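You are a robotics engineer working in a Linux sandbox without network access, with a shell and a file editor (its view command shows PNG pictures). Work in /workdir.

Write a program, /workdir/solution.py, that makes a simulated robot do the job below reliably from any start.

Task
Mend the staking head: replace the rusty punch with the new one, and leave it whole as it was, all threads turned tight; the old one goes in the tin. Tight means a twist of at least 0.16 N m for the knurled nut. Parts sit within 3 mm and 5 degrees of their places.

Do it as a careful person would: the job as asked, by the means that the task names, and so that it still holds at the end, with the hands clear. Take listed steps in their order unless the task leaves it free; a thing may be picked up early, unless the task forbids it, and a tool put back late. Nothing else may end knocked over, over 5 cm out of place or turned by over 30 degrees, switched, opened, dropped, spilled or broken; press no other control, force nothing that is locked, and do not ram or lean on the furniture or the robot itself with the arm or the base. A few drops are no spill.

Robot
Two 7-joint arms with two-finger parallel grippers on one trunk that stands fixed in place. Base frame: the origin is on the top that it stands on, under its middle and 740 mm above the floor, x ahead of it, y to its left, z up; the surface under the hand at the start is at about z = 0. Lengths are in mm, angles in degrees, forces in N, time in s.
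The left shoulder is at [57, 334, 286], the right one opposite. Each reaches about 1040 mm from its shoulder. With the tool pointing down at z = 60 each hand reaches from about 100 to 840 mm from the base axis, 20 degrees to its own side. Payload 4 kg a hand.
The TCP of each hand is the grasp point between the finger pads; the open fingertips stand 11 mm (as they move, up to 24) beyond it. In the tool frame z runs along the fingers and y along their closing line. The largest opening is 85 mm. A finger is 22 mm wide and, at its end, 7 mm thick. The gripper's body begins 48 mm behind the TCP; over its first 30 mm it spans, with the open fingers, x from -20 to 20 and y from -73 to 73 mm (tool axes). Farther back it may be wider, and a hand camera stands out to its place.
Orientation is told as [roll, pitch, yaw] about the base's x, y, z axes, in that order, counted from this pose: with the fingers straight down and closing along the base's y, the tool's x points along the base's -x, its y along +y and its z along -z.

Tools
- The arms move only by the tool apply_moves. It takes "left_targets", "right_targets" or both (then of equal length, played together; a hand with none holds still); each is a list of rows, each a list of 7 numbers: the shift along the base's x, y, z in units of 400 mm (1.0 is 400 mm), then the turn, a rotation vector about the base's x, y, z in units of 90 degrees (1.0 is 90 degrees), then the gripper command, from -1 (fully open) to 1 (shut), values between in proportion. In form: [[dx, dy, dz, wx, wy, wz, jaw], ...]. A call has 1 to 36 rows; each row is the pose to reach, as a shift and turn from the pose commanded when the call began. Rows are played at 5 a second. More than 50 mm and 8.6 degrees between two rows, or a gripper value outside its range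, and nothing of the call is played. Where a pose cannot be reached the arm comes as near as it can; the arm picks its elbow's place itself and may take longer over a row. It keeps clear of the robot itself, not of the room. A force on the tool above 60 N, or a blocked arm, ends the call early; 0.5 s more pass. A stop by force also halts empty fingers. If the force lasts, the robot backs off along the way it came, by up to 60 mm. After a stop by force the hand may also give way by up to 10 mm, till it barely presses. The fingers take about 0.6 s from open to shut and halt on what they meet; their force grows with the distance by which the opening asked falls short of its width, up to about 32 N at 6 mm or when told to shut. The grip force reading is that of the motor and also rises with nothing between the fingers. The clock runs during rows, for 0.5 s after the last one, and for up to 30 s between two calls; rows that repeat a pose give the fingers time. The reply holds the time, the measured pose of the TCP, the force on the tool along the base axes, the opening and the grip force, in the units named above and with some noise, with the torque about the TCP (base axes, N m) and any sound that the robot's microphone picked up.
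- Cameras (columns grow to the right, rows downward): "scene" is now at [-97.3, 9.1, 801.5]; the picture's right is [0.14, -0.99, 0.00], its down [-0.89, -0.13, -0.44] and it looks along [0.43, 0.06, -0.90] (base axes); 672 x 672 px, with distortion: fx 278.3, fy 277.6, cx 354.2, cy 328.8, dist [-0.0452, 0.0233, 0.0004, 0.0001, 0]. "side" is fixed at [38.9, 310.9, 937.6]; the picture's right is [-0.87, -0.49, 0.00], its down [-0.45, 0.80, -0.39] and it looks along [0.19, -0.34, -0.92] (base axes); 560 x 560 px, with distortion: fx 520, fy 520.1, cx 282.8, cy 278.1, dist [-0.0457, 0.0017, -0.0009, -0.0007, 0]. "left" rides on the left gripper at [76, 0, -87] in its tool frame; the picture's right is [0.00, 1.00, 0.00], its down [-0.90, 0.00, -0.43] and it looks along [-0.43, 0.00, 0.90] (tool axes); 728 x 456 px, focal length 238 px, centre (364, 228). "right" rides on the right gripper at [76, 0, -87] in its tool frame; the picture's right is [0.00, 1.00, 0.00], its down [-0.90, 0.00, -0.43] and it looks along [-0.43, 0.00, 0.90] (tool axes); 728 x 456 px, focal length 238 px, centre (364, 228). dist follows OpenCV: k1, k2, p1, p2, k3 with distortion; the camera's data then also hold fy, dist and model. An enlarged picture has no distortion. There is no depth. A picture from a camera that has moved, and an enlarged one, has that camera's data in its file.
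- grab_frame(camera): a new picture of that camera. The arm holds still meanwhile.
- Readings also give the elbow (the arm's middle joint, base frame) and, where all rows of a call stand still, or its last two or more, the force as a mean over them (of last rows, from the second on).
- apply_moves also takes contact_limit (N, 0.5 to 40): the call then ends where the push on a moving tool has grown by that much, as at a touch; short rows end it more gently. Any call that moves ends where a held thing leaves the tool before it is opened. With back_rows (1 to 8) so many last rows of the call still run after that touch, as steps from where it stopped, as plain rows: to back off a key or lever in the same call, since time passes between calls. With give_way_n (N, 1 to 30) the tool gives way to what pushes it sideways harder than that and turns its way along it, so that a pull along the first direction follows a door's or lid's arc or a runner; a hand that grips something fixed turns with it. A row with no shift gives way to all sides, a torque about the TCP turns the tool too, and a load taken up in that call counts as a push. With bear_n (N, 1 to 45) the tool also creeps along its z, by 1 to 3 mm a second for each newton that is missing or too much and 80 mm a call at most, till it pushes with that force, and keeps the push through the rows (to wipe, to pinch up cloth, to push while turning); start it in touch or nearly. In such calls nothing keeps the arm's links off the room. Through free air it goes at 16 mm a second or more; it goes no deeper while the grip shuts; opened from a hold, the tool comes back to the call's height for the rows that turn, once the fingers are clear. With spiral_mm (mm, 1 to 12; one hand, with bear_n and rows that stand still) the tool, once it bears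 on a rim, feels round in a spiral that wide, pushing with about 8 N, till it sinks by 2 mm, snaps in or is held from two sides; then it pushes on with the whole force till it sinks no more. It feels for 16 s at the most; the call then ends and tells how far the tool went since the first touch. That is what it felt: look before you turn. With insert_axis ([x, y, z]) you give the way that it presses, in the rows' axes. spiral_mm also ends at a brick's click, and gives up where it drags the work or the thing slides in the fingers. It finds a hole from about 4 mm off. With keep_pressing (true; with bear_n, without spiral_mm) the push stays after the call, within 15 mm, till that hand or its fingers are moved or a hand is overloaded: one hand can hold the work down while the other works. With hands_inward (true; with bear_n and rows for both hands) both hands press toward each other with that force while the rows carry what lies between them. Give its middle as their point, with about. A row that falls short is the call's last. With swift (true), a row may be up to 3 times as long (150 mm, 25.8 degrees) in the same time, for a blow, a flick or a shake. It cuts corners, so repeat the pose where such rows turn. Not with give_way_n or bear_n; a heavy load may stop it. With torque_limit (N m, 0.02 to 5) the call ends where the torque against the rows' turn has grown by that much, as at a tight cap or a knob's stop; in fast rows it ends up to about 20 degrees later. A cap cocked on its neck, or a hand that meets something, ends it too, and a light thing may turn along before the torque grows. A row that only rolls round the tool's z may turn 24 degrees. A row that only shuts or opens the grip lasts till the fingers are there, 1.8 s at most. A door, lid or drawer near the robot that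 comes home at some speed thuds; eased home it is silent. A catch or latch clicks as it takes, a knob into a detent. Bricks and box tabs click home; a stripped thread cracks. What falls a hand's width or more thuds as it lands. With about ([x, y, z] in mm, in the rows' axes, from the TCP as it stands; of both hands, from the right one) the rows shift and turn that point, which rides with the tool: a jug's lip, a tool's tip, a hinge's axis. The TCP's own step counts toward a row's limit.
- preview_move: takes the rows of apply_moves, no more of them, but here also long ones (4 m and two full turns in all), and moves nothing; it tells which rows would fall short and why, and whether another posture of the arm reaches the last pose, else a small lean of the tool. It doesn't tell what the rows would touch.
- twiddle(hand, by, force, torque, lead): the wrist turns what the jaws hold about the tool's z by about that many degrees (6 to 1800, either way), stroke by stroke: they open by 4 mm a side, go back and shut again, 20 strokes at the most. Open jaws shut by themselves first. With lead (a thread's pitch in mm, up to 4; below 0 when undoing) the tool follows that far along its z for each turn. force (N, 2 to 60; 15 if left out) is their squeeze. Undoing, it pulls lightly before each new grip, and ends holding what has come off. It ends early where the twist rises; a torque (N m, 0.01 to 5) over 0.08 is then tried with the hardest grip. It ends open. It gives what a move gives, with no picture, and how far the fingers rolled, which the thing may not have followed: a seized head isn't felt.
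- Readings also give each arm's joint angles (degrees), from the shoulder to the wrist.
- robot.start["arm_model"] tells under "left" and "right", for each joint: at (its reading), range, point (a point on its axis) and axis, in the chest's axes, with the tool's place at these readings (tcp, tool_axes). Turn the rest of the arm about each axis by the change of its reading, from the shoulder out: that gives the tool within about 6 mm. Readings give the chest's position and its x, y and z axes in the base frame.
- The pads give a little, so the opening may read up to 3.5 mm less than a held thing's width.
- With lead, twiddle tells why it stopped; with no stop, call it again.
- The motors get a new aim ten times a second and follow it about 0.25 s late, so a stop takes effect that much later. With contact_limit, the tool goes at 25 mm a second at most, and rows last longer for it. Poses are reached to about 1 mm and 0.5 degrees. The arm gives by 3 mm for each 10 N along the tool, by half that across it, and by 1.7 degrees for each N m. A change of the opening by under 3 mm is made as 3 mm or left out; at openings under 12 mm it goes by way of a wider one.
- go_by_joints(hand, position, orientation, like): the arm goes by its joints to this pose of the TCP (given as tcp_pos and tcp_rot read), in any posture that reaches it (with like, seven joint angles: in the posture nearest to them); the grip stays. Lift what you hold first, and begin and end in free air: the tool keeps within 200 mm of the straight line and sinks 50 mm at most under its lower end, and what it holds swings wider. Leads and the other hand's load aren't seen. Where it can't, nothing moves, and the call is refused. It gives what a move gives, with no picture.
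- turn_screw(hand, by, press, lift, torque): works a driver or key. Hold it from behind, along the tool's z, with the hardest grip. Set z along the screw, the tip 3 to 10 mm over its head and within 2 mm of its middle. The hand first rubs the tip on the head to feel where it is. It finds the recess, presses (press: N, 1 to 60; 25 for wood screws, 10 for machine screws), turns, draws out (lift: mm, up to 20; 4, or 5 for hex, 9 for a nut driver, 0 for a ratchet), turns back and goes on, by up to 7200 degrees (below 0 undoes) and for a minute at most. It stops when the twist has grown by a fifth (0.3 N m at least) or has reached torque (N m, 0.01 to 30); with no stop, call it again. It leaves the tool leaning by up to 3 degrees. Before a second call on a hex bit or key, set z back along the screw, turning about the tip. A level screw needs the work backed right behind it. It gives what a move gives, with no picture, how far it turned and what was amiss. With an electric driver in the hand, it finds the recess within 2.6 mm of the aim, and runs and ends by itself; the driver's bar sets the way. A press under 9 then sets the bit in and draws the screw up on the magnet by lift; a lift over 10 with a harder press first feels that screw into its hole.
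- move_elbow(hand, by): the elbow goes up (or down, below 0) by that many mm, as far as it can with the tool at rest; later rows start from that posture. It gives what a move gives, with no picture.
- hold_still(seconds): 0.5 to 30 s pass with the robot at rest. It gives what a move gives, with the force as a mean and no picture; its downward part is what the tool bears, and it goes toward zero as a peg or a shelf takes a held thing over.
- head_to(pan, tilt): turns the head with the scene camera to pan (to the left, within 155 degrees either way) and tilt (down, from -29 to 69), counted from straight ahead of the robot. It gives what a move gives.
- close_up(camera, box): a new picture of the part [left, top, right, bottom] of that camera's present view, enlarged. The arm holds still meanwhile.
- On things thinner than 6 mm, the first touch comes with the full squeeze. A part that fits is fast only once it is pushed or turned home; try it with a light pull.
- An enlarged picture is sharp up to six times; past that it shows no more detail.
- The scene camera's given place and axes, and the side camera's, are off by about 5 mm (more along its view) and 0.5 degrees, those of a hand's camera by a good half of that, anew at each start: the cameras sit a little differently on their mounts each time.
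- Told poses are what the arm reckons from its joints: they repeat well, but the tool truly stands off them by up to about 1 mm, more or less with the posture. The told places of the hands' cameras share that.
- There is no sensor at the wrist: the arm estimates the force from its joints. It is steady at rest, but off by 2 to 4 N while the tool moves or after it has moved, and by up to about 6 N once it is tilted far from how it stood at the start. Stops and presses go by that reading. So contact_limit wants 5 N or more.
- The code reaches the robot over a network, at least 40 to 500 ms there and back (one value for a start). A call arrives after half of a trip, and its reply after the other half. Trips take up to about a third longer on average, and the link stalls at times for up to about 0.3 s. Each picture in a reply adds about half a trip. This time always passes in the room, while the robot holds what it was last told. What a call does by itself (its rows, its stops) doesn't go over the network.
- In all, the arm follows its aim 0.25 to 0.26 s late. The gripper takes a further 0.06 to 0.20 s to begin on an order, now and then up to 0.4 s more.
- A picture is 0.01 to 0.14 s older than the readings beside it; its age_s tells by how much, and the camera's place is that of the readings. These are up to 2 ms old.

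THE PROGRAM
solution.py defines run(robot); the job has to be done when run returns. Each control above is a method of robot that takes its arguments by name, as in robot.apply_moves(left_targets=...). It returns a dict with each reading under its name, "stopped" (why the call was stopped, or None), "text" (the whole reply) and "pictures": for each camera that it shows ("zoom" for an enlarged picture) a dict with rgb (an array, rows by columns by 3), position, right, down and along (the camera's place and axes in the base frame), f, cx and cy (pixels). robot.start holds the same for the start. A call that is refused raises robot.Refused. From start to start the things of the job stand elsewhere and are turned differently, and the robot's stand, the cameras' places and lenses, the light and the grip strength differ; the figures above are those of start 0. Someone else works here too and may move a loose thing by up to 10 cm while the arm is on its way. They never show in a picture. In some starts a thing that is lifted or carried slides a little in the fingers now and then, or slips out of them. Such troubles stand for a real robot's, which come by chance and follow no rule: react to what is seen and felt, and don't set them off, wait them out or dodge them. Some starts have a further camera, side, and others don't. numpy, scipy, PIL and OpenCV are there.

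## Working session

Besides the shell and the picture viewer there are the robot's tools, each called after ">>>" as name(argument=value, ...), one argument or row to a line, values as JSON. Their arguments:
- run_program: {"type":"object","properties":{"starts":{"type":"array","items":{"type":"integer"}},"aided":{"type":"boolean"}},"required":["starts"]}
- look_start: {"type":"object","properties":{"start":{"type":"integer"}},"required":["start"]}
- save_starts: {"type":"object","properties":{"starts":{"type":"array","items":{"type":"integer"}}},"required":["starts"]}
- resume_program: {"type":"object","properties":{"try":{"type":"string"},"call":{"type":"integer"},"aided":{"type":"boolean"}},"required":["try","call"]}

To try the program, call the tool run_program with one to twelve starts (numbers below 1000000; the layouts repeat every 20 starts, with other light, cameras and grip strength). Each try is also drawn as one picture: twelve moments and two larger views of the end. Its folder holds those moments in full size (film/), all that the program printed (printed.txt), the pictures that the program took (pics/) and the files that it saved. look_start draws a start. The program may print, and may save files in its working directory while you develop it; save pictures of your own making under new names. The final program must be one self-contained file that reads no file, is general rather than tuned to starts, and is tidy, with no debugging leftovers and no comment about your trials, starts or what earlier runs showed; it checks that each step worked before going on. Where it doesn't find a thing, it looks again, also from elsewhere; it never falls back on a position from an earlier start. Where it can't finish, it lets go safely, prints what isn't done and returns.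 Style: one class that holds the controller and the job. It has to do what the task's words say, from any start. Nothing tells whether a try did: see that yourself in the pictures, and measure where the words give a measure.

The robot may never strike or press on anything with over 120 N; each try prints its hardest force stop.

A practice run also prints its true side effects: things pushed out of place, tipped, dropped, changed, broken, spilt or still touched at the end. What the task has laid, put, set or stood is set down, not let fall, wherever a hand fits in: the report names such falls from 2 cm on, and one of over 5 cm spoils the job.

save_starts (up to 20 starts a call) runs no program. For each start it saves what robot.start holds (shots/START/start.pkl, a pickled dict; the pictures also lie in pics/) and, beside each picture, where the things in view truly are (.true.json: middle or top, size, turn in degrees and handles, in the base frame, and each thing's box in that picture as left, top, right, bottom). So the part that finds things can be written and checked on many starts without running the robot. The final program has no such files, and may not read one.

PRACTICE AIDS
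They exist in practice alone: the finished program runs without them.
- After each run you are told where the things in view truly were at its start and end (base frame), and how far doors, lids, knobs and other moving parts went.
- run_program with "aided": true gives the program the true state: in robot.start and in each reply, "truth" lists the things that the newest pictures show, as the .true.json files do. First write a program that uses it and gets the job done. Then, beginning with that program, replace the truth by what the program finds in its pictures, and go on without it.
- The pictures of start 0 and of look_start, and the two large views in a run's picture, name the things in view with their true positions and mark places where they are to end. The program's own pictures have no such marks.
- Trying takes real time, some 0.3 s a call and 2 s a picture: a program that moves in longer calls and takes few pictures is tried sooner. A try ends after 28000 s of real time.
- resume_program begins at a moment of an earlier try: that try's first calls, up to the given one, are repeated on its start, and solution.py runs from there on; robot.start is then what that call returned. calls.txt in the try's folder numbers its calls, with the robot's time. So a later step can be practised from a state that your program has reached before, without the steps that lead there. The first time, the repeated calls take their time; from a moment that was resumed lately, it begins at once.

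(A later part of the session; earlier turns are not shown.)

```bash
cd /workdir && sed -n 1,420p solution.py
```

```text
"""Mend the staking head: swap its rusty punch for the new one and put it together again.

The head camera gives the layout of the bench. The hand cameras place each part by fitting the
edges of its profile to an enlarged picture. Lengths are in mm, angles in degrees, forces in N.

A pose is (middle of a part's base, 3 x 3 axes whose z runs up the part).
A stance is [x, y, z, yaw, pitch] of a tool; a pitch above 0 raises its camera.
"""
from functools import lru_cache
from itertools import product
from types import SimpleNamespace as Record

import cv2
import numpy as np
from scipy.spatial.transform import Rotation

UP = np.array([0.0, 0.0, 1.0])
LEVEL = np.eye(3)

# The hand, in its tool frame.
TOOL_DOWN = np.diag([-1.0, 1.0, -1.0])
WIDE_OPEN, SHUT = 85.0, 1.0
WRIST = 310.0
PAD = Record(half=10.95, length=37.45, rubber=1.62, thick=6.7, corner=4.9)
CAMERA_AT = np.array([76.4, 0.0, -86.9])
CAMERA_AXES = np.array([[0, 1, 0], [-0.9026, 0, -0.4305], [-0.4305, 0, 0.9026]])
PITCH_RANGE = (-36, 66)
ROOMY, SNUG = 19.0, 8.0
CLEAR_HEIGHT = 165.0
PARK_AT = (380.0, 470.0, 380.0)
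PARK_JOINTS = (-23.0, 5.0, 0.0, 88.0, 0.0, 88.0, 0.0)

# Profiles of the round things: (height, radius, whether that ring is a sharp edge).
# The glint is what shows of a lying steel punch, whose flanks mirror the bench.
SHAPES = {name: Record(outer=np.array(outer, float), bore=np.array(bore, float)) for name, outer, bore in (
    ('cap', [(0, 22.55, 1), (82, 22.55, 1), (84, 20.5, 1)], [(0, 20, 1), (80, 20, 0)]),
    ('nut', [(0, 14.4, 1), (8, 14.5, 0), (8, 15, 0), (33, 15, 0), (33, 14.5, 0), (35, 14.5, 1), (36, 13.5, 1)],
     [(0, 11.3, 1), (1.3, 10, 1), (33, 10, 0), (33, 3.85, 0), (36, 3.85, 1)]),
    ('collar', [(0, 7.2, 1), (0.7, 7.9, 1), (10.3, 7.9, 1), (11, 7.2, 1)],
     [(0, 3.5, 1), (1, 2.85, 1), (10, 2.85, 1), (11, 3.5, 1)]),
    ('punch', [(0, 4.7, 1), (0.4, 5, 1), (24, 5, 1), (24, 2.45, 1), (37, 2.5, 0), (39.5, 1.1, 0), (47, 1.1, 1),
               (48, 0.4, 0)], [(0, 0, 0)]),
    ('glint', [(0, 4.7, 0), (0.4, 4, 1), (24, 4, 1), (24, 2, 0), (37, 2, 0), (39.5, 0.9, 0), (47, 0.9, 1), (48, 0.4, 0)],
     [(0, 0, 0)]),
    ('holder', [(66, 18.85, 1), (73, 18.85, 1), (75, 17.4, 1), (75, 6, 0), (82, 6, 0), (82, 9.75, 1),
                (102.8, 9.75, 1), (104, 8.75, 1)], [(94, 5.2, 0), (102.5, 5.2, 1), (104, 6.1, 1)]))}

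# seat: height of the base on the head; rest: the same before it is screwed down; push: force that seats it;
# grip, side_grip: how far the pads stay from the base of the standing and of the lying part;
# slopes: how steeply it may come to lean on an edge when it falls.
CAP, NUT, COLLAR, OLD, NEW = 'guard cap', 'knurled nut', 'brass collar', 'rusty punch', 'new punch'
PARTS = {
    CAP: Record(shape='cap', colour='yellow', length=84, radius=22.5, seat=66, rest=66, push=20,
                grip=42, side_grip=30, slopes=(0.2, 0.6, 1.2, 3)),
    NUT: Record(shape='nut', colour='dark', length=36, radius=15, seat=98, rest=102, push=7,
                grip=2, side_grip=3, slopes=(0.5, 1, 2)),
    COLLAR: Record(shape='collar', colour='brass', length=11, radius=7.9, seat=118, rest=118, push=7,
                   grip=1.6, side_grip=-2, slopes=()),
    OLD: Record(shape='punch', colour='orange', length=48, radius=5, seat=94, rest=94, push=8,
                grip=13, side_grip=5, slopes=(0.36, 0.8))}
PARTS[NEW] = Record(**{**vars(PARTS[OLD]), 'colour': 'grey'})
PLATE_TOP, BODY_TOP, HOLDER_TOP = 14.0, 66.0, 104.0
BLOCK_TOP, BLOCK_FLOOR, TIN_TOP, TIN_FLOOR = 16.0, 6.0, 25.0, 4.0
SEAT_PLAY = 2.6
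THREAD_LEAD, NUT_TORQUE, STROKE = 1.5, 0.3, 100.0

# Ranges of hue, saturation and brightness; the brightness is relative to that of the bench.
COLOURS = {'bench': ((58, 45, 0.3), (96, 255, 9)), 'yellow': ((18, 115, 0.4), (31, 255, 9)),
           'brass': ((14, 90, 0.25), (36, 255, 9)), 'orange': ((3, 95, 0.3), (15, 255, 9)),
           'white': ((0, 0, 1.25), (180, 75, 9)), 'grey': ((0, 0, 0.6), (180, 60, 9)),
           'dark': ((0, 0, 0), (180, 255, 0.55)), 'slate': ((0, 0, 0.1), (180, 110, 1.15))}

# The map of the bench: the x and y of each cell.
CELL = 2.0
MAP = np.stack(np.meshgrid(np.arange(-120, 600, CELL), np.arange(-520, 520, CELL), indexing='ij'), -1)

EDGE_BINS = 12
FIT_OK, FIT_SURE = 0.5, 0.68
ATTEMPTS = 5


class Mender:
    """The controller and the job. A step that fails raises RuntimeError and is begun anew."""

    def __init__(self, robot):
        self.robot = robot
        self.readings = robot.start
        self.lenses = robot.start['pictures']
        chest = np.array(robot.start['chest position'], float)
        self.shoulders = {hand: chest + [*robot.start['arm_model'][hand]['point'][0][:2], 0]
                          for hand in ('left', 'right')}
        self.hand = 'right'
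        self.parked = set()
        self.openings = dict.fromkeys(self.shoulders, WIDE_OPEN)
        self.mounts = {}
        self.held = None
        self.stack = [OLD, COLLAR, NUT, CAP]
        self.places = {}
        self.misses = []
        self.stuck = None
        self.may_stay_in_tin = False
        self.pan = 0
        self.head = self.head_yaw = self.tin = self.block = None
        self.first_view = self.free = self.inside = self.leaflet = self.leaflet_foot = None
        self.scene_error = np.zeros(2)

    # ------------------------------------------------------------------ the job

    def run(self):
        steps = [('find the head, the tin and the new punch', self.find_layout, ())]
        steps += [(f'take off the {part}', self.take_off, (part,)) for part in (CAP, NUT, COLLAR)]
        steps += [(f'put the {OLD} in the tin', self.scrap, ())]
        steps += [(f'fit the {part}', self.put_on, (part,)) for part in (NEW, COLLAR, NUT, CAP)]
        steps += [('take the hands away', self.park_both, ())]
        for index, (title, step, arguments) in enumerate(steps):
            if not self.attempt(title, step, arguments):
                print('Not done:', '; '.join(entry[0] for entry in steps[index:]))
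                self.attempt('take the hands away', self.park_both, ())
                return
        print('The staking head is mended.')

    def attempt(self, title, step, arguments):
        for count in range(ATTEMPTS):
            try:
                if count and self.first_view:
                    self.survey()
                step(*arguments)
                self.stuck = None
                return True
            except RuntimeError as trouble:
                print(f'Trying to {title}: {trouble}.')
                self.let_go()
        return False

    def let_go(self):
        """Leave the hand empty and above everything."""
        try:
            if self.held:
                self.set_down(self.held.part)
        except RuntimeError as trouble:
            print(f'Setting down: {trouble}.')
        try:
            if self.held:
                self.lower(self.stance() * [1, 1, 0, 1, 1], 6)
                self.release()
            self.rise()
        except RuntimeError as trouble:
            print(f'Letting go: {trouble}.')
            self.held = None

    def take_off(self, part):
        self.pick(part)
        self.set_down(part)

    def scrap(self):
        """Lay the old punch in the tin, as flat as the hand can lean there; one that fell in is laid down anew."""
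        if self.in_tin(self.locate(OLD)):
            if self.may_stay_in_tin:
                return
            self.may_stay_in_tin = True
        self.pick(OLD)
        self.may_stay_in_tin = False
        for _ in range(4):
            aim = self.tin.at
            self.go_best([(self.rate(stance, OLD), stance, 0) for stance in self.stances_over(aim, TIN_FLOOR, 0)], 90)
            self.find_tin_from_hand()
            if np.linalg.norm(self.tin.at - aim) < 15:
                break
        else:
            raise RuntimeError('the tin does not stay under the hand')
        options = []
        for pitch in (self.resting_pitch(self.held.pose)[0], 50, 60, -30):
            for stance in self.stances_over(self.tin.at, TIN_FLOOR, pitch):
                pose = self.held_pose(stance)
                options.append((self.rate(stance, OLD) + 100 * abs(pose[1][2, 2]) + 300 * self.stands(pose), stance, 0))
        self.put_down(self.tin.at, TIN_FLOOR, *self.go_best(options, 35)[3:])
        self.may_stay_in_tin = True
        self.look_from_above(np.r_[self.tin.at, TIN_TOP])
        self.find_tin_from_hand()
        if not self.in_tin(self.locate(OLD)):
            raise RuntimeError('the punch is not in the tin')

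    def put_on(self, part):
        for _ in range(5):
            self.pick(part)
            if self.fits_in(self.held):
                break
            self.set_down(part)
        else:
            raise RuntimeError('it cannot be gripped upright')
        self.insert(part)
        if part == NUT:
            self.tighten()
        self.look_from_above(self.head + UP * 120, on_head=True)
        pose = self.see_on_head(part)
        if pose is None or pose[0][2] - self.head[2] > PARTS[part].seat + SEAT_PLAY:
            self.forget(part)
            raise RuntimeError('it does not sit in its place')

    # ------------------------------------------------------------------ handling parts

    def pick(self, part):
        """Grip a part wherever it is and lift it clear."""
        for _ in range(6):
            seen = self.close_in(part)
            if seen is not None:
                break
        else:
            raise RuntimeError(f'the fingers do not get round the {part}')
        grasp, on_head = self.grasp(part, seen, self.tool()), part in self.stack
        if on_head and part == NUT:
            self.unscrew(seen[0][2])
        else:
            self.fingers(0)
        if abs(self.width() - grasp.width + 0.7) > 2.8:
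            self.miss(part, seen, self.stance(), 0.04)
            if not on_head:
                self.forget(part)
            raise RuntimeError(f'the fingers closed to {self.width():.1f} mm, not on the {part}')
        self.forget(part)
        self.held, self.misses = grasp, []
        now = self.stance()
        lift = max(self.stack_top() + 8 - self.lowest(now), 15) if on_head else 15
        if self.move([self.raised(now, lift)], step=4, contact_limit=25):
            self.release()
            raise RuntimeError(f'the {part} does not come free')

    def close_in(self, part):
        """Bring open fingers round a part; return its pose, or None if that has to be tried again."""
        pose = self.locate(part)
        if part not in self.stack and len(self.misses_at(self.middle(part, pose))) % 2 and self.rake(part, pose):
            return None
        lift = self.prism_of(part, pose).top - self.bottom(part, pose) + 48 - PARTS[part].grip * self.stands(pose)
        hover = self.go_with_best_hand(self.grips(part, pose), lift, self.tin.at if part == OLD else self.head,
                                       CLEAR_HEIGHT - self.bottom(part, pose))
        if hover is None:
            if not self.make_room(part, pose):
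                raise RuntimeError(f'neither hand gets to the {part}')
            return None
        seen = self.see_on_head(part, 16) if part in self.stack else self.see_loose(part, pose, 22)
        planned = self.raised(hover, -lift)
        if seen is None:
            self.miss(part, pose, planned, 0.06)
            self.forget(part)
            return None
        self.places[part] = seen
        turn = 0 if self.stands(pose) else self.wrap(self.bearing(seen[1][:, 2]) - self.bearing(pose[1][:, 2]))
        offset = Rotation.from_euler('z', turn, degrees=True).apply(planned[:3] - self.middle(part, pose))
        grip = np.r_[self.middle(part, seen) + offset, planned[3] + turn, planned[4]]
        before, after = (self.clearance(stance, part, self.openings[self.hand]) for stance in (planned, grip))
        if seen[1][:, 2] @ pose[1][:, 2] < 0.8 or (part not in self.stack and after < min(before, 3) - 2):
            return None
        self.move([np.r_[grip[:2], hover[2], grip[3:]]])
        if self.lower(grip, 8, slack=1.5 if part in self.stack else 3.5):
            return seen if part in self.stack else self.see_loose(part, seen, 8) or seen
        self.rise()
        self.miss(part, seen, grip, 0.015)
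        return None

    def make_room(self, part, pose):
        """Take a bigger part away from one that no grip reaches, or push that one out; tell whether either was done."""
        here = self.middle(part, pose)[:2]
        gaps = {other: self.distance(self.prism_of(other, place), here) for other, place in self.places.items()
                if place is not None and other not in self.stack and PARTS[other].radius > PARTS[part].radius}
        if min(gaps.values(), default=np.inf) < 90:
            self.take_off(min(gaps, key=gaps.get))
            return True
        if part in self.stack:
            return False
        if self.rake(part, pose):
            return True
        self.miss(part, pose, np.zeros(5), 0.06)
        self.forget(part)
        return False

    def rake(self, part, pose):
        """Push a cornered part into the open with the shut fingers; tell whether that could be tried."""
        options = [stroke for way in self.ways_out(part, pose) for stroke in self.strokes(part, pose, *way)]
        hover = self.go_with_best_hand(options, 50, way_out=CLEAR_HEIGHT)
        if hover is None:
            return False
        _, start, _, end = min(options, key=lambda option: np.abs(self.raised(option[1], 50) - hover).sum())
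        self.miss(part, pose, start, 0.015)
        self.forget(part)
        point = self.middle(part, pose)
        if self.lower(start, 8, slack=2.5):
            if self.move([end], step=5, contact_limit=10):
                self.move([start], step=10)
            else:
                ahead = self.heading(self.bearing(end - start)) * (PARTS[part].radius + 12)
                point = end[:3] + self.frame(end)[:, 2] * self.tip(SHUT) + ahead
        self.rise()
        if self.look_from_above(point * [1, 1, 0]):
            seen, quality = self.identify(part, point * [1, 1, 0])
            self.places[part] = seen if quality > FIT_SURE - 0.1 else None
        return True

    def ways_out(self, part, pose):
        """The straight pushes that bring a part from a tight place to a roomy one, as (bearing, length, cost)."""
        at = np.r_[self.middle(part, pose)[:2], self.bottom(part, pose) + 1]
        walls, tall = ([prism for prism in self.obstacles(part, from_above=above) if prism.top > at[2] + 3] for above in (0, 1))
        lengths, ways = np.arange(0, 141, 5), []
        if self.gap(at[None], tall, at) > PARTS[part].radius + 35:
            return ways
        for yaw in range(0, 360, 15):
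            path = at + np.outer(lengths, self.heading(yaw))
            gaps, rooms = (np.array([self.gap(point[None], prisms, at) for point in path]) for prisms in (walls, tall))
            blocked = np.minimum.accumulate(gaps) < min(gaps[0], PARTS[part].radius) - 2
            inside = self.on_map(self.inside, path[:, :2])
            cost = 0.4 * lengths + 4 * (45 - rooms).clip(0) + 3 * (80 - inside).clip(0)
            cost[blocked | (rooms < rooms[0] + 10) | (inside < 30)] = np.inf
            if np.isfinite(cost.min()):
                ways.append((yaw, lengths[cost.argmin()], cost.min()))
        return ways

    def strokes(self, part, pose, bearing, way, price):
        """The strokes of the fingers' broad side that push a part along a way, as (cost, start, opening, end)."""
        spec, along, middle = PARTS[part], self.heading(bearing), self.middle(part, pose)
        share = abs(pose[1][:, 2] @ along)
        extent = share * spec.length / 2 + np.sqrt(1 - share ** 2) * spec.radius
        for turn, pitch in product((90, -90), (0, 15, 30, 48, 65, -15, -30)):
            for (cost, stance), lead in product(self.bites(part, pose, bearing + turn, pitch), (20, 55)):
                steps = np.linspace(-extent - lead, way - extent - 8, 7) + (middle - stance[:3]) @ along
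                path, gap = [stance + [*along * step, 0, 0] for step in steps], np.inf
                for index in (3, 0, 6, 1, 2, 4, 5):
                    if gap > -3:
                        gap = min(gap, self.clearance(path[index], part, SHUT, from_above=index in (0, 6)))
                cost += price + lead / 4 + self.cost_of_gap(gap) + self.cost_of_misses(middle, stance)
                yield cost, path[0], SHUT, path[-1]

    def bites(self, part, pose, yaw, pitch):
        """Stances in which the shut fingertips stand across the heavy end of a part, as (cost, stance)."""
        spec, axes = PARTS[part], self.frame([0, 0, 0, yaw, pitch])
        ground = max(self.bottom(part, pose), 0)
        aim = np.r_[(pose[0] + pose[1][:, 2] * min(spec.length / 2, 3 * spec.radius))[:2], ground + min(spec.radius, 8)]
        nose = axes[:, 2] * (self.tip(SHUT) - PAD.corner)
        for aside, up in product(range(-12, 13, 3), (1.8, 4.6) if ground > BLOCK_FLOOR else (1.8,)):
            at = np.r_[(aim - nose + aside * self.heading(yaw))[:2], ground + up + self.pad_reach(axes, SHUT, -UP)]
            x, _, z = (aim - at - nose) @ axes
            bite = PAD.corner - np.hypot(max(abs(x) - PAD.half + PAD.corner, 0), max(z, 0))
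            if bite > -0.4 * spec.radius:
                yield 25 * max(3 - bite, 0) + 5 * up, np.r_[at, yaw, pitch]

    def grips(self, part, pose):
        """The ways to take a part, across or by its ends, straight or leaning, as (cost, stance, opening)."""
        yaws, pitches = range(0, 360, 15), (0, 20, 32, -20, -33)
        if part in self.stack:
            pitches = (0,) if part == NUT else (0, 20, 32)
        elif not self.stands(pose) or self.leans(pose):
            yaws = self.bearing(pose[1][:, 2]) + np.arange(0, 360, 180 if part == CAP or self.leans(pose) else 90)
            pitches = (0, 20, 40, 60, -15, -30)
        elif pose[1][2, 2] < 0:
            pitches = (0, 20, 60, -30)
        return [self.fit_grip(part, pose, self.grip_stance(part, pose, yaw, pitch)) for yaw, pitch in product(yaws, pitches)]

    def fit_grip(self, part, pose, stance):
        """Price a grip; where it is tight, narrow the jaws or take the part nearer to the edge of the pads."""
        grasp = self.grasp(part, pose, (stance[:3], self.frame(stance)))
        turns = self.resting_pitch(grasp.pose)[1]
        regrips = 0 if part == OLD else turns + 0.3 * (not self.fits_in(grasp))
        missed = self.cost_of_misses(self.middle(part, pose), stance)
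        loose = part not in self.stack
        asides = (0, 6, -6) if loose and (turns or self.stands(pose)) else (0,)
        ups = (0, 8.5) if loose and part in (CAP, NUT) else (0,)
        best = (np.inf, stance, WIDE_OPEN)
        for aside, up, slack in product(asides, ups, (ROOMY, SNUG)):
            cost = 200 * regrips + missed + 6 * abs(aside) + 5 * up + 3 * (ROOMY - slack)
            if cost < best[0]:
                shifted = stance + [*aside * self.heading(stance[3]) + UP * up, 0, 0]
                option = (cost + self.crowding(shifted, part, grasp.width + slack), shifted, grasp.width + slack)
                best = min(best, option, key=lambda entry: entry[0])
        return best

    def set_down(self, part):
        """Put the held part on a free spot, as near to upright as the grip allows."""
        pitch, turns = self.resting_pitch(self.held.pose)
        options = []
        for price, spot in self.spots():
            for stance in self.stances_over(spot, 0, pitch):
                cost = price + self.rate(stance, part)
                if turns == 1:
                    cost += self.cost_to_stand_up(part, self.held_pose(stance))
                options.append((cost, stance, 0))
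        hover = self.go_best(options, 25)
        self.put_down(self.middle(part, self.held_pose(hover))[:2], 0, hover[3])

    def cost_to_stand_up(self, part, pose):
        stances = [self.grip_stance(part, pose, self.bearing(pose[1][:, 2]) + turn, pitch)
                   for turn, pitch in ((0, 60), (180, -30))]
        return min(self.crowding(stance, part, 2 * PARTS[part].radius + ROOMY) + self.effort(hand, stance)
                   for hand in self.shoulders for stance in stances)

    def put_down(self, spot, ground, yaw, pitch=None):
        """Lower the held part till it touches, let it go and see how it stays."""
        part = self.held.part
        self.check_hold()
        goal = self.stances_over(spot, ground, self.resting_pitch(self.held.pose)[0] if pitch is None else pitch, [yaw])[0]
        self.move([self.raised(goal, 20)])
        self.lower(self.raised(goal, -8), 6, slack=13)
        if self.stance()[2] > goal[2] + 6 and (not self.check_hold() or self.lowest(self.stance()) > ground + 6):
            self.rise()
            self.free[np.linalg.norm(MAP - spot, axis=2) < 40] = 0
            raise RuntimeError(f'something is under the {part}')
        grasp, pose = self.held, self.settled(part, self.held_pose(self.stance()), ground)
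        self.release()
        self.move([self.raised(self.stance(), self.prism_of(part, pose).top + 50 - self.lowest(self.stance()))])
        self.places[part] = self.see_loose(part, pose, 16)
        if self.places[part] is None:
            self.fingers(0)
            if self.width() > 3:
                self.held = grasp
                raise RuntimeError(f'the {part} clings to a finger')
            self.fingers(grasp.width + ROOMY)

    def insert(self, part):
        """Line the held part up with the head, push it home and let it go."""
        spec = PARTS[part]
        for attempt in range(3):
            pitch = self.resting_pitch(self.held.pose)[0]
            options = [(self.rate(stance, part, on_head=True), stance, 0)
```

>>> run_program(
  starts=[1036,1037,1038,1039,1040,1041,1042,1043,1044,1045,1046,1047],
)

```text
start 1036: the program ran to its end; ended at 550 s after 249 calls; force stops 0; side effects: none; picture: runs/046_start1036/film.png
truly, at the start (base frame, mm): staking head middle [141.0, 111.0, 52.0], turned -51.0 degrees; new punch middle [206.0, -41.0, 30.0], turned -83.0 degrees; guard cap middle [141.0, 111.0, 108.0], turned -51.0 degrees; tin top [188.0, 322.0, 4.0], turned -94.0 degrees; staking head leaflet middle [513.0, 129.0, 133.0], turned -87.0 degrees; punch block middle [198.0, -42.0, 8.0], turned -83.0 degrees; blue air hose middle [493.0, 490.0, 4.0]; blue hose plug middle [471.0, 602.0, 7.0], turned 180.0 degrees; blue hose plug middle [515.0, 602.0, 7.0], turned -180.0 degrees; blue hose plug middle [557.0, 602.0, 7.0], turned -180.0 degrees; black air hose middle [493.0, -245.0, 4.0]
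truly, at the end (base frame, mm): staking head middle [141.0, 111.0, 52.0], turned -50.0 degrees; new punch middle [141.0, 112.0, 118.0], turned -63.0 degrees; guard cap middle [141.0, 111.0, 108.0], turned -45.0 degrees; rusty punch middle [189.0, 318.0, 9.0], turned -9.0 degrees; tin top [188.0, 322.0, 4.0], turned -94.0 degrees; blue air hose middle [493.0, 490.0, 4.0]; black hose plug middle [471.0, -357.0, 7.0], turned 0.0 degrees; blue hose plug middle [471.0, 602.0, 7.0], turned 180.0 degrees; black hose plug middle [515.0, -357.0, 7.0], turned 0.0 degrees; blue hose plug middle [515.0, 602.0, 7.0], turned -180.0 degrees; black hose plug middle [557.0, -357.0, 7.0], turned 0.0 degrees; blue hose plug middle [557.0, 602.0, 7.0], turned -180.0 degrees; tin middle [188.0, 322.0, 13.0], turned -94.0 degrees
Trying to fit the knurled nut: the fingers closed to 0.0 mm, not on the knurled nut.
The staking head is mended.

start 1037: the program ran to its end; ended at 635 s after 264 calls; force stops 0; side effects: none; picture: runs/046_start1037/film.png
truly, at the start (base frame, mm): staking head middle [291.0, 19.0, 52.0], turned -163.0 degrees; new punch middle [178.0, -147.0, 30.0], turned -101.0 degrees; guard cap middle [291.0, 19.0, 108.0], turned -163.0 degrees; tin top [220.0, 290.0, 4.0], turned -84.0 degrees; staking head leaflet middle [545.0, 69.0, 133.0], turned -101.0 degrees; black air hose middle [493.0, -295.0, 4.0]; tin middle [220.0, 290.0, 13.0], turned -84.0 degrees; punch block middle [170.0, -145.0, 8.0], turned -101.0 degrees; black hose plug middle [471.0, -407.0, 7.0], turned 0.0 degrees; black hose plug middle [515.0, -407.0, 7.0], turned 0.0 degrees; blue air hose middle [493.0, 441.0, 4.0]; black hose plug middle [557.0, -407.0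, 7.0], turned 0.0 degrees
truly, at the end (base frame, mm): staking head middle [291.0, 19.0, 52.0], turned -163.0 degrees; new punch middle [291.0, 19.0, 118.0], turned -85.0 degrees; guard cap middle [291.0, 19.0, 108.0], turned -153.0 degrees; rusty punch middle [223.0, 287.0, 9.0], turned -170.0 degrees; tin top [220.0, 290.0, 4.0], turned -84.0 degrees; black hose plug middle [471.0, -407.0, 7.0], turned 0.0 degrees; blue hose plug middle [471.0, 552.0, 7.0], turned 180.0 degrees; blue air hose middle [493.0, 441.0, 4.0]; black hose plug middle [515.0, -407.0, 7.0], turned 0.0 degrees; blue hose plug middle [515.0, 552.0, 7.0], turned -180.0 degrees; black hose plug middle [557.0, -407.0, 7.0], turned 0.0 degrees; blue hose plug middle [557.0, 552.0, 7.0], turned -180.0 degrees; black air hose middle [493.0, -295.0, 4.0]; tin middle [220.0, 290.0, 13.0], turned -84.0 degrees
Trying to fit the knurled nut: the fingers closed to 0.0 mm, not on the knurled nut.
The staking head is mended.

start 1038: the program ran to its end; ended at 1077 s after 497 calls; force stops 0; side effects: none; picture: runs/046_start1038/film.png
truly, at the start (base frame, mm): staking head middle [287.0, -96.0, 52.0], turned -56.0 degrees; new punch middle [178.0, -251.0, 30.0], turned -112.0 degrees; guard cap middle [287.0, -96.0, 108.0], turned -56.0 degrees; tin top [200.0, 142.0, 4.0], turned -102.0 degrees; staking head leaflet middle [524.0, -84.0, 133.0], turned -95.0 degrees; black air hose middle [493.0, -445.0, 4.0]; black hose plug middle [471.0, -557.0, 7.0], turned 0.0 degrees; black hose plug middle [515.0, -557.0, 7.0], turned 0.0 degrees; blue air hose middle [493.0, 291.0, 4.0]; black hose plug middle [557.0, -557.0, 7.0], turned 0.0 degrees; punch block middle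 [170.0, -248.0, 8.0], turned -112.0 degrees
truly, at the end (base frame, mm): staking head middle [287.0, -96.0, 52.0], turned -56.0 degrees; new punch middle [287.0, -96.0, 118.0], turned -157.0 degrees; guard cap middle [287.0, -96.0, 108.0], turned -56.0 degrees; rusty punch middle [195.0, 144.0, 9.0], turned -90.0 degrees; tin top [200.0, 142.0, 4.0], turned -102.0 degrees; blue hose plug middle [471.0, 402.0, 7.0], turned 180.0 degrees; black hose plug middle [471.0, -557.0, 7.0], turned 0.0 degrees; black air hose middle [493.0, -445.0, 4.0]; blue hose plug middle [515.0, 402.0, 7.0], turned -180.0 degrees; black hose plug middle [515.0, -557.0, 7.0], turned 0.0 degrees; blue hose plug middle [557.0, 402.0, 7.0], turned -180.0 degrees; black hose plug middle [557.0, -557.0, 7.0], turned 0.0 degrees; blue air hose middle [493.0, 291.0, 4.0]
Trying to take off the knurled nut: the knurled nut left the fingers.
Trying to take off the knurled nut: the knurled nut left the fingers.
Trying to fit the knurled nut: the knurled nut left the fingers.
The staking head is mended.

start 1039: the program ran to its end; ended at 794 s after 324 calls; force stops 0; side effects: none; picture: runs/046_start1039/film.png
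truly, at the start (base frame, mm): staking head middle [182.0, -22.0, 52.0], turned -114.0 degrees; new punch middle [195.0, -230.0, 30.0], turned -110.0 degrees; guard cap middle [182.0, -22.0, 108.0], turned -114.0 degrees; tin top [184.0, 142.0, 4.0], turned -91.0 degrees; staking head leaflet middle [537.0, -118.0, 133.0], turned -106.0 degrees; black air hose middle [493.0, -445.0, 4.0]; blue air hose middle [493.0, 291.0, 4.0]; punch block middle [187.0, -227.0, 8.0], turned -110.0 degrees; black hose plug middle [471.0, -557.0, 7.0], turned 0.0 degrees; black hose plug middle [515.0, -557.0, 7.0], turned 0.0 degrees; black hose plug middle [557.0, -557.0, 7.0], turned 0.0 degrees; tin middle [184.0, 142.0, 13.0], turned -91.0 degrees
truly, at the end (base frame, mm): staking head middle [181.0, -22.0, 52.0], turned -114.0 degrees; new punch middle [181.0, -22.0, 118.0], turned -116.0 degrees; guard cap middle [181.0, -22.0, 108.0], turned -170.0 degrees; rusty punch middle [180.0, 157.0, 9.0], turned -94.0 degrees; tin top [184.0, 142.0, 4.0], turned -91.0 degrees; blue hose plug middle [471.0, 402.0, 7.0], turned 180.0 degrees; black hose plug middle [471.0, -557.0, 7.0], turned 0.0 degrees; black air hose middle [493.0, -445.0, 4.0]; blue hose plug middle [515.0, 402.0, 7.0], turned -180.0 degrees; black hose plug middle [515.0, -557.0, 7.0], turned 0.0 degrees; blue hose plug middle [557.0, 402.0, 7.0], turned -180.0 degrees; black hose plug middle [557.0, -557.0, 7.0], turned 0.0 degrees; blue air hose middle [493.0, 291.0, 4.0]
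Trying to take off the knurled nut: the knurled nut left the fingers.
Trying to take off the knurled nut: the knurled nut left the fingers.
The staking head is mended.

start 1040: the program ran to its end; ended at 737 s after 357 calls; force stops 0; side effects: none; picture: runs/046_start1040/film.png
truly, at the start (base frame, mm): staking head middle [277.0, 8.0, 52.0], turned -124.0 degrees; new punch middle [216.0, -196.0, 30.0], turned -114.0 degrees; guard cap middle [277.0, 8.0, 108.0], turned -124.0 degrees; tin top [183.0, 233.0, 4.0], turned -87.0 degrees; staking head leaflet middle [540.0, 4.0, 133.0], turned -91.0 degrees; black air hose middle [493.0, -345.0, 4.0]; punch block middle [209.0, -193.0, 8.0], turned -114.0 degrees; tin middle [183.0, 233.0, 13.0], turned -87.0 degrees; black hose plug middle [471.0, -457.0, 7.0], turned 0.0 degrees; black hose plug middle [515.0, -457.0, 7.0], turned 0.0 degrees
truly, at the end (base frame, mm): staking head middle [277.0, 8.0, 52.0], turned -124.0 degrees; new punch middle [277.0, 8.0, 118.0], turned -101.0 degrees; guard cap middle [277.0, 8.0, 108.0], turned 167.0 degrees; rusty punch middle [179.0, 234.0, 9.0], turned 110.0 degrees; tin top [183.0, 233.0, 4.0], turned -87.0 degrees; black hose plug middle [471.0, -457.0, 7.0], turned 0.0 degrees; blue hose plug middle [471.0, 502.0, 7.0], turned 180.0 degrees; black hose plug middle [515.0, -457.0, 7.0], turned 0.0 degrees; blue hose plug middle [515.0, 502.0, 7.0], turned -180.0 degrees; blue air hose middle [493.0, 390.0, 4.0]; black air hose middle [493.0, -345.0, 4.0]; black hose plug middle [557.0, -457.0, 7.0], turned 0.0 degrees; blue hose plug middle [557.0, 502.0, 7.0], turned -180.0 degrees
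Trying to take off the guard cap: the guard cap left the fingers.
Trying to take off the guard cap: the guard cap left the fingers.
Trying to fit the knurled nut: the fingers closed to 0.0 mm, not on the knurled nut.
Trying to fit the knurled nut: the knurled nut left the fingers.
The staking head is mended.

start 1041: the program ran to its end; ended at 517 s after 235 calls; force stops 0; side effects: none; picture: runs/046_start1041/film.png
truly, at the start (base frame, mm): staking head middle [227.0, 15.0, 52.0], turned -43.0 degrees; new punch middle [205.0, -161.0, 30.0], turned -80.0 degrees; guard cap middle [227.0, 15.0, 108.0], turned -43.0 degrees; tin top [231.0, 238.0, 4.0], turned -106.0 degrees; staking head leaflet middle [540.0, 43.0, 133.0], turned -84.0 degrees; tin middle [231.0, 238.0, 13.0], turned -106.0 degrees; blue air hose middle [493.0, 390.0, 4.0]; black air hose middle [493.0, -345.0, 4.0]; punch block middle [197.0, -162.0, 8.0], turned -80.0 degrees; blue hose plug middle [471.0, 502.0, 7.0], turned 180.0 degrees; blue hose plug middle [515.0, 502.0, 7.0], turned -180.0 degrees; blue hose plug middle [557.0, 502.0, 7.0], turned -180.0 degrees; black hose plug middle [471.0, -457.0, 7.0], turned 0.0 degrees
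truly, at the end (base frame, mm): staking head middle [227.0, 15.0, 52.0], turned -43.0 degrees; new punch middle [228.0, 15.0, 118.0], turned -66.0 degrees; guard cap middle [227.0, 15.0, 108.0], turned -63.0 degrees; rusty punch middle [239.0, 231.0, 9.0], turned -10.0 degrees; tin top [231.0, 238.0, 4.0], turned -106.0 degrees; black hose plug middle [471.0, -457.0, 7.0], turned 0.0 degrees; blue hose plug middle [471.0, 502.0, 7.0], turned 180.0 degrees; black hose plug middle [515.0, -457.0, 7.0], turned 0.0 degrees; blue hose plug middle [515.0, 502.0, 7.0], turned -180.0 degrees; blue air hose middle [493.0, 390.0, 4.0]; black air hose middle [493.0, -345.0, 4.0]; black hose plug middle [557.0, -457.0, 7.0], turned 0.0 degrees; blue hose plug middle [557.0, 502.0, 7.0], turned -180.0 degrees
The staking head is mended.

start 1042: the program ran to its end; ended at 583 s after 248 calls; force stops 0; side effects: none; picture: runs/046_start1042/film.png
truly, at the start (base frame, mm): staking head middle [213.0, 82.0, 52.0], turned 7.0 degrees; new punch middle [84.0, 229.0, 30.0], turned 78.0 degrees; guard cap middle [213.0, 82.0, 108.0], turned 7.0 degrees; tin top [104.0, -111.0, 4.0], turned 81.0 degrees; tin middle [104.0, -111.0, 13.0], turned 81.0 degrees; punch block middle [92.0, 228.0, 8.0], turned 78.0 degrees
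truly, at the end (base frame, mm): staking head middle [214.0, 81.0, 52.0], turned 7.0 degrees; new punch middle [214.0, 82.0, 118.0], turned 38.0 degrees; brass collar middle [214.0, 81.0, 124.0], turned 2.0 degrees; knurled nut middle [214.0, 81.0, 115.0], turned -18.0 degrees; guard cap middle [214.0, 81.0, 108.0], turned 0.0 degrees; rusty punch middle [98.0, -110.0, 9.0], turned 90.0 degrees; tin top [104.0, -111.0, 4.0], turned 81.0 degrees
The staking head is mended.

start 1043: the program ran to its end; ended at 566 s after 260 calls; force stops 0; side effects: none; picture: runs/046_start1043/film.png
truly, at the start (base frame, mm): staking head middle [230.0, 73.0, 52.0], turned 100.0 degrees; new punch middle [173.0, 243.0, 30.0], turned 88.0 degrees; guard cap middle [230.0, 73.0, 108.0], turned 100.0 degrees; tin top [130.0, -184.0, 4.0], turned 91.0 degrees
truly, at the end (base frame, mm): staking head middle [229.0, 73.0, 52.0], turned 100.0 degrees; new punch middle [229.0, 73.0, 118.0], turned 73.0 degrees; brass collar middle [229.0, 73.0, 124.0], turned 100.0 degrees; knurled nut middle [229.0, 73.0, 115.0], turned 89.0 degrees; guard cap middle [229.0, 73.0, 108.0], turned 55.0 degrees; rusty punch middle [127.0, -182.0, 9.0], turned 90.0 degrees; tin top [130.0, -184.0, 4.0], turned 91.0 degrees
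Trying to fit the guard cap: the fingers closed to 0.0 mm, not on the guard cap.
The staking head is mended.

start 1044: the program ran to its end; ended at 542 s after 231 calls; force stops 0; side effects: none; picture: runs/046_start1044/film.png
truly, at the start (base frame, mm): staking head middle [136.0, -117.0, 52.0], turned -121.0 degrees; new punch middle [200.0, -270.0, 30.0], turned -97.0 degrees; guard cap middle [136.0, -117.0, 108.0], turned -121.0 degrees; tin top [192.0, 125.0, 4.0], turned -99.0 degrees; staking head leaflet middle [518.0, -107.0, 133.0], turned -95.0 degrees; black hose plug middle [471.0, -557.0, 7.0], turned 0.0 degrees; black air hose middle [493.0, -445.0, 4.0]; black hose plug middle [515.0, -557.0, 7.0], turned 0.0 degrees; black hose plug middle [557.0, -557.0, 7.0], turned 0.0 degrees; blue air hose middle [493.0, 290.0, 4.0]
truly, at the end (base frame, mm): staking head middle [136.0, -117.0, 52.0], turned -121.0 degrees; new punch middle [136.0, -117.0, 118.0], turned -102.0 degrees; brass collar middle [136.0, -116.0, 124.0], turned -142.0 degrees; guard cap middle [136.0, -117.0, 108.0], turned -125.0 degrees; rusty punch middle [201.0, 128.0, 9.0], turned 90.0 degrees; tin top [192.0, 125.0, 4.0], turned -99.0 degrees; blue hose plug middle [471.0, 402.0, 7.0], turned 180.0 degrees; black hose plug middle [471.0, -557.0, 7.0], turned 0.0 degrees; black air hose middle [493.0, -445.0, 4.0]; blue hose plug middle [515.0, 402.0, 7.0], turned -180.0 degrees; black hose plug middle [515.0, -557.0, 7.0], turned 0.0 degrees; blue hose plug middle [557.0, 402.0, 7.0], turned -180.0 degrees; black hose plug middle [557.0, -557.0, 7.0], turned 0.0 degrees; blue air hose middle [493.0, 290.0, 4.0]
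The staking head is mended.

start 1045: the program ran to its end; ended at 575 s after 240 calls; force stops 0; side effects: none; picture: runs/046_start1045/film.png
truly, at the start (base frame, mm): staking head middle [173.0, 0.0, 52.0], turned 66.0 degrees; new punch middle [74.0, 192.0, 30.0], turned 100.0 degrees; guard cap middle [173.0, 0.0, 108.0], turned 66.0 degrees; tin top [19.0, -173.0, 4.0], turned 109.0 degrees
truly, at the end (base frame, mm): staking head middle [173.0, 0.0, 52.0], turned 67.0 degrees; new punch middle [173.0, 0.0, 118.0], turned -134.0 degrees; brass collar middle [173.0, 0.0, 124.0], turned 22.0 degrees; knurled nut middle [173.0, 0.0, 115.0], turned 62.0 degrees; guard cap middle [173.0, 0.0, 108.0], turned 78.0 degrees; rusty punch middle [26.0, -169.0, 9.0], turned -69.0 degrees; tin top [19.0, -173.0, 4.0], turned 109.0 degrees
The staking head is mended.

start 1046: the program ran to its end; ended at 564 s after 236 calls; force stops 0; side effects: none; picture: runs/046_start1046/film.png
truly, at the start (base frame, mm): staking head middle [267.0, -14.0, 52.0], turned -96.0 degrees; new punch middle [204.0, -170.0, 30.0], turned -72.0 degrees; guard cap middle [267.0, -14.0, 108.0], turned -96.0 degrees; tin top [204.0, 229.0, 4.0], turned -97.0 degrees; staking head leaflet middle [545.0, 48.0, 133.0], turned -99.0 degrees; black air hose middle [493.0, -345.0, 4.0]; punch block middle [196.0, -172.0, 8.0], turned -72.0 degrees; tin middle [204.0, 229.0, 13.0], turned -97.0 degrees; blue air hose middle [493.0, 391.0, 4.0]; black hose plug middle [471.0, -457.0, 7.0], turned 0.0 degrees; black hose plug middle [515.0, -457.0, 7.0], turned 0.0 degrees
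truly, at the end (base frame, mm): staking head middle [267.0, -13.0, 52.0], turned -97.0 degrees; new punch middle [267.0, -13.0, 118.0], turned -58.0 degrees; guard cap middle [267.0, -13.0, 108.0], turned -125.0 degrees; rusty punch middle [205.0, 225.0, 9.0], turned -11.0 degrees; tin top [204.0, 229.0, 4.0], turned -97.0 degrees; black hose plug middle [471.0, -457.0, 7.0], turned 0.0 degrees; blue hose plug middle [471.0, 502.0, 7.0], turned 180.0 degrees; black hose plug middle [515.0, -457.0, 7.0], turned 0.0 degrees; blue hose plug middle [515.0, 502.0, 7.0], turned -180.0 degrees; blue air hose middle [493.0, 391.0, 4.0]; black air hose middle [493.0, -345.0, 4.0]; black hose plug middle [557.0, -457.0, 7.0], turned 0.0 degrees; blue hose plug middle [557.0, 502.0, 7.0], turned -180.0 degrees
The staking head is mended.

start 1047: the program ran to its end; ended at 761 s after 499 calls; force stops 0; side effects: none; picture: runs/046_start1047/film.png
truly, at the start (base frame, mm): staking head middle [178.0, 57.0, 52.0], turned -63.0 degrees; new punch middle [178.0, -175.0, 30.0], turned -75.0 degrees; guard cap middle [178.0, 57.0, 108.0], turned -63.0 degrees; tin top [236.0, 232.0, 4.0], turned -74.0 degrees; staking head leaflet middle [532.0, -9.0, 133.0], turned -73.0 degrees; punch block middle [170.0, -177.0, 8.0], turned -75.0 degrees; tin middle [236.0, 232.0, 13.0], turned -74.0 degrees; blue air hose middle [493.0, 390.0, 4.0]; black air hose middle [493.0, -345.0, 4.0]
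truly, at the end (base frame, mm): staking head middle [177.0, 57.0, 52.0], turned -63.0 degrees; new punch middle [178.0, 57.0, 118.0], turned -145.0 degrees; knurled nut middle [177.0, 57.0, 115.0], turned -77.0 degrees; guard cap middle [177.0, 57.0, 108.0], turned -70.0 degrees; rusty punch middle [233.0, 232.0, 9.0], turned -70.0 degrees; tin top [236.0, 232.0, 4.0], turned -74.0 degrees; black hose plug middle [471.0, -457.0, 7.0], turned 0.0 degrees; blue hose plug middle [471.0, 502.0, 7.0], turned 180.0 degrees; black hose plug middle [515.0, -457.0, 7.0], turned 0.0 degrees; blue hose plug middle [515.0, 502.0, 7.0], turned -180.0 degrees; blue air hose middle [493.0, 390.0, 4.0]; black air hose middle [493.0, -345.0, 4.0]; black hose plug middle [557.0, -457.0, 7.0], turned 0.0 degrees; blue hose plug middle [557.0, 502.0, 7.0], turned -180.0 degrees
Trying to fit the new punch: the new punch left the fingers.
Trying to fit the new punch: no clear way leads there.
Setting down: no clear way leads there.
The staking head is mended.
```

```bash
cd /workdir && cmp dev/core.py solution.py && cp dev/core.py dev/core_046.py && ls runs/046_start1047 && cat runs/046_start1047/printed.txt && wc -l runs/046_start1047/calls.txt && cut -c1-170 runs/046_start1047/calls.txt | sed -n 1,30p
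```

```text
calls.txt
film
film.png
pics
printed.txt
solution.py
Trying to fit the new punch: the new punch left the fingers.
Trying to fit the new punch: no clear way leads there.
Setting down: no clear way leads there.
The staking head is mended.
499 runs/046_start1047/calls.txt
1 0.1 s preview_move
2 0.2 s preview_move
3 0.4 s preview_move
4 2.6 s apply_moves
5 11.0 s go_by_joints
6 11.1 s preview_move
7 11.2 s preview_move
8 11.3 s preview_move
9 11.4 s preview_move
10 12.6 s apply_moves
11 20.1 s go_by_joints
12 21.3 s head_to
13 21.4 s close_up
14 22.4 s preview_move
15 27.4 s apply_moves
16 28.2 s apply_moves
17 29.2 s apply_moves
18 29.3 s close_up
19 30.8 s apply_moves
20 30.9 s close_up
21 32.2 s apply_moves
22 32.3 s close_up
23 33.5 s preview_move
24 36.2 s apply_moves
25 37.5 s apply_moves
26 37.6 s close_up
27 38.4 s preview_move
28 40.0 s apply_moves
29 41.3 s apply_moves
30 41.4 s close_up
```

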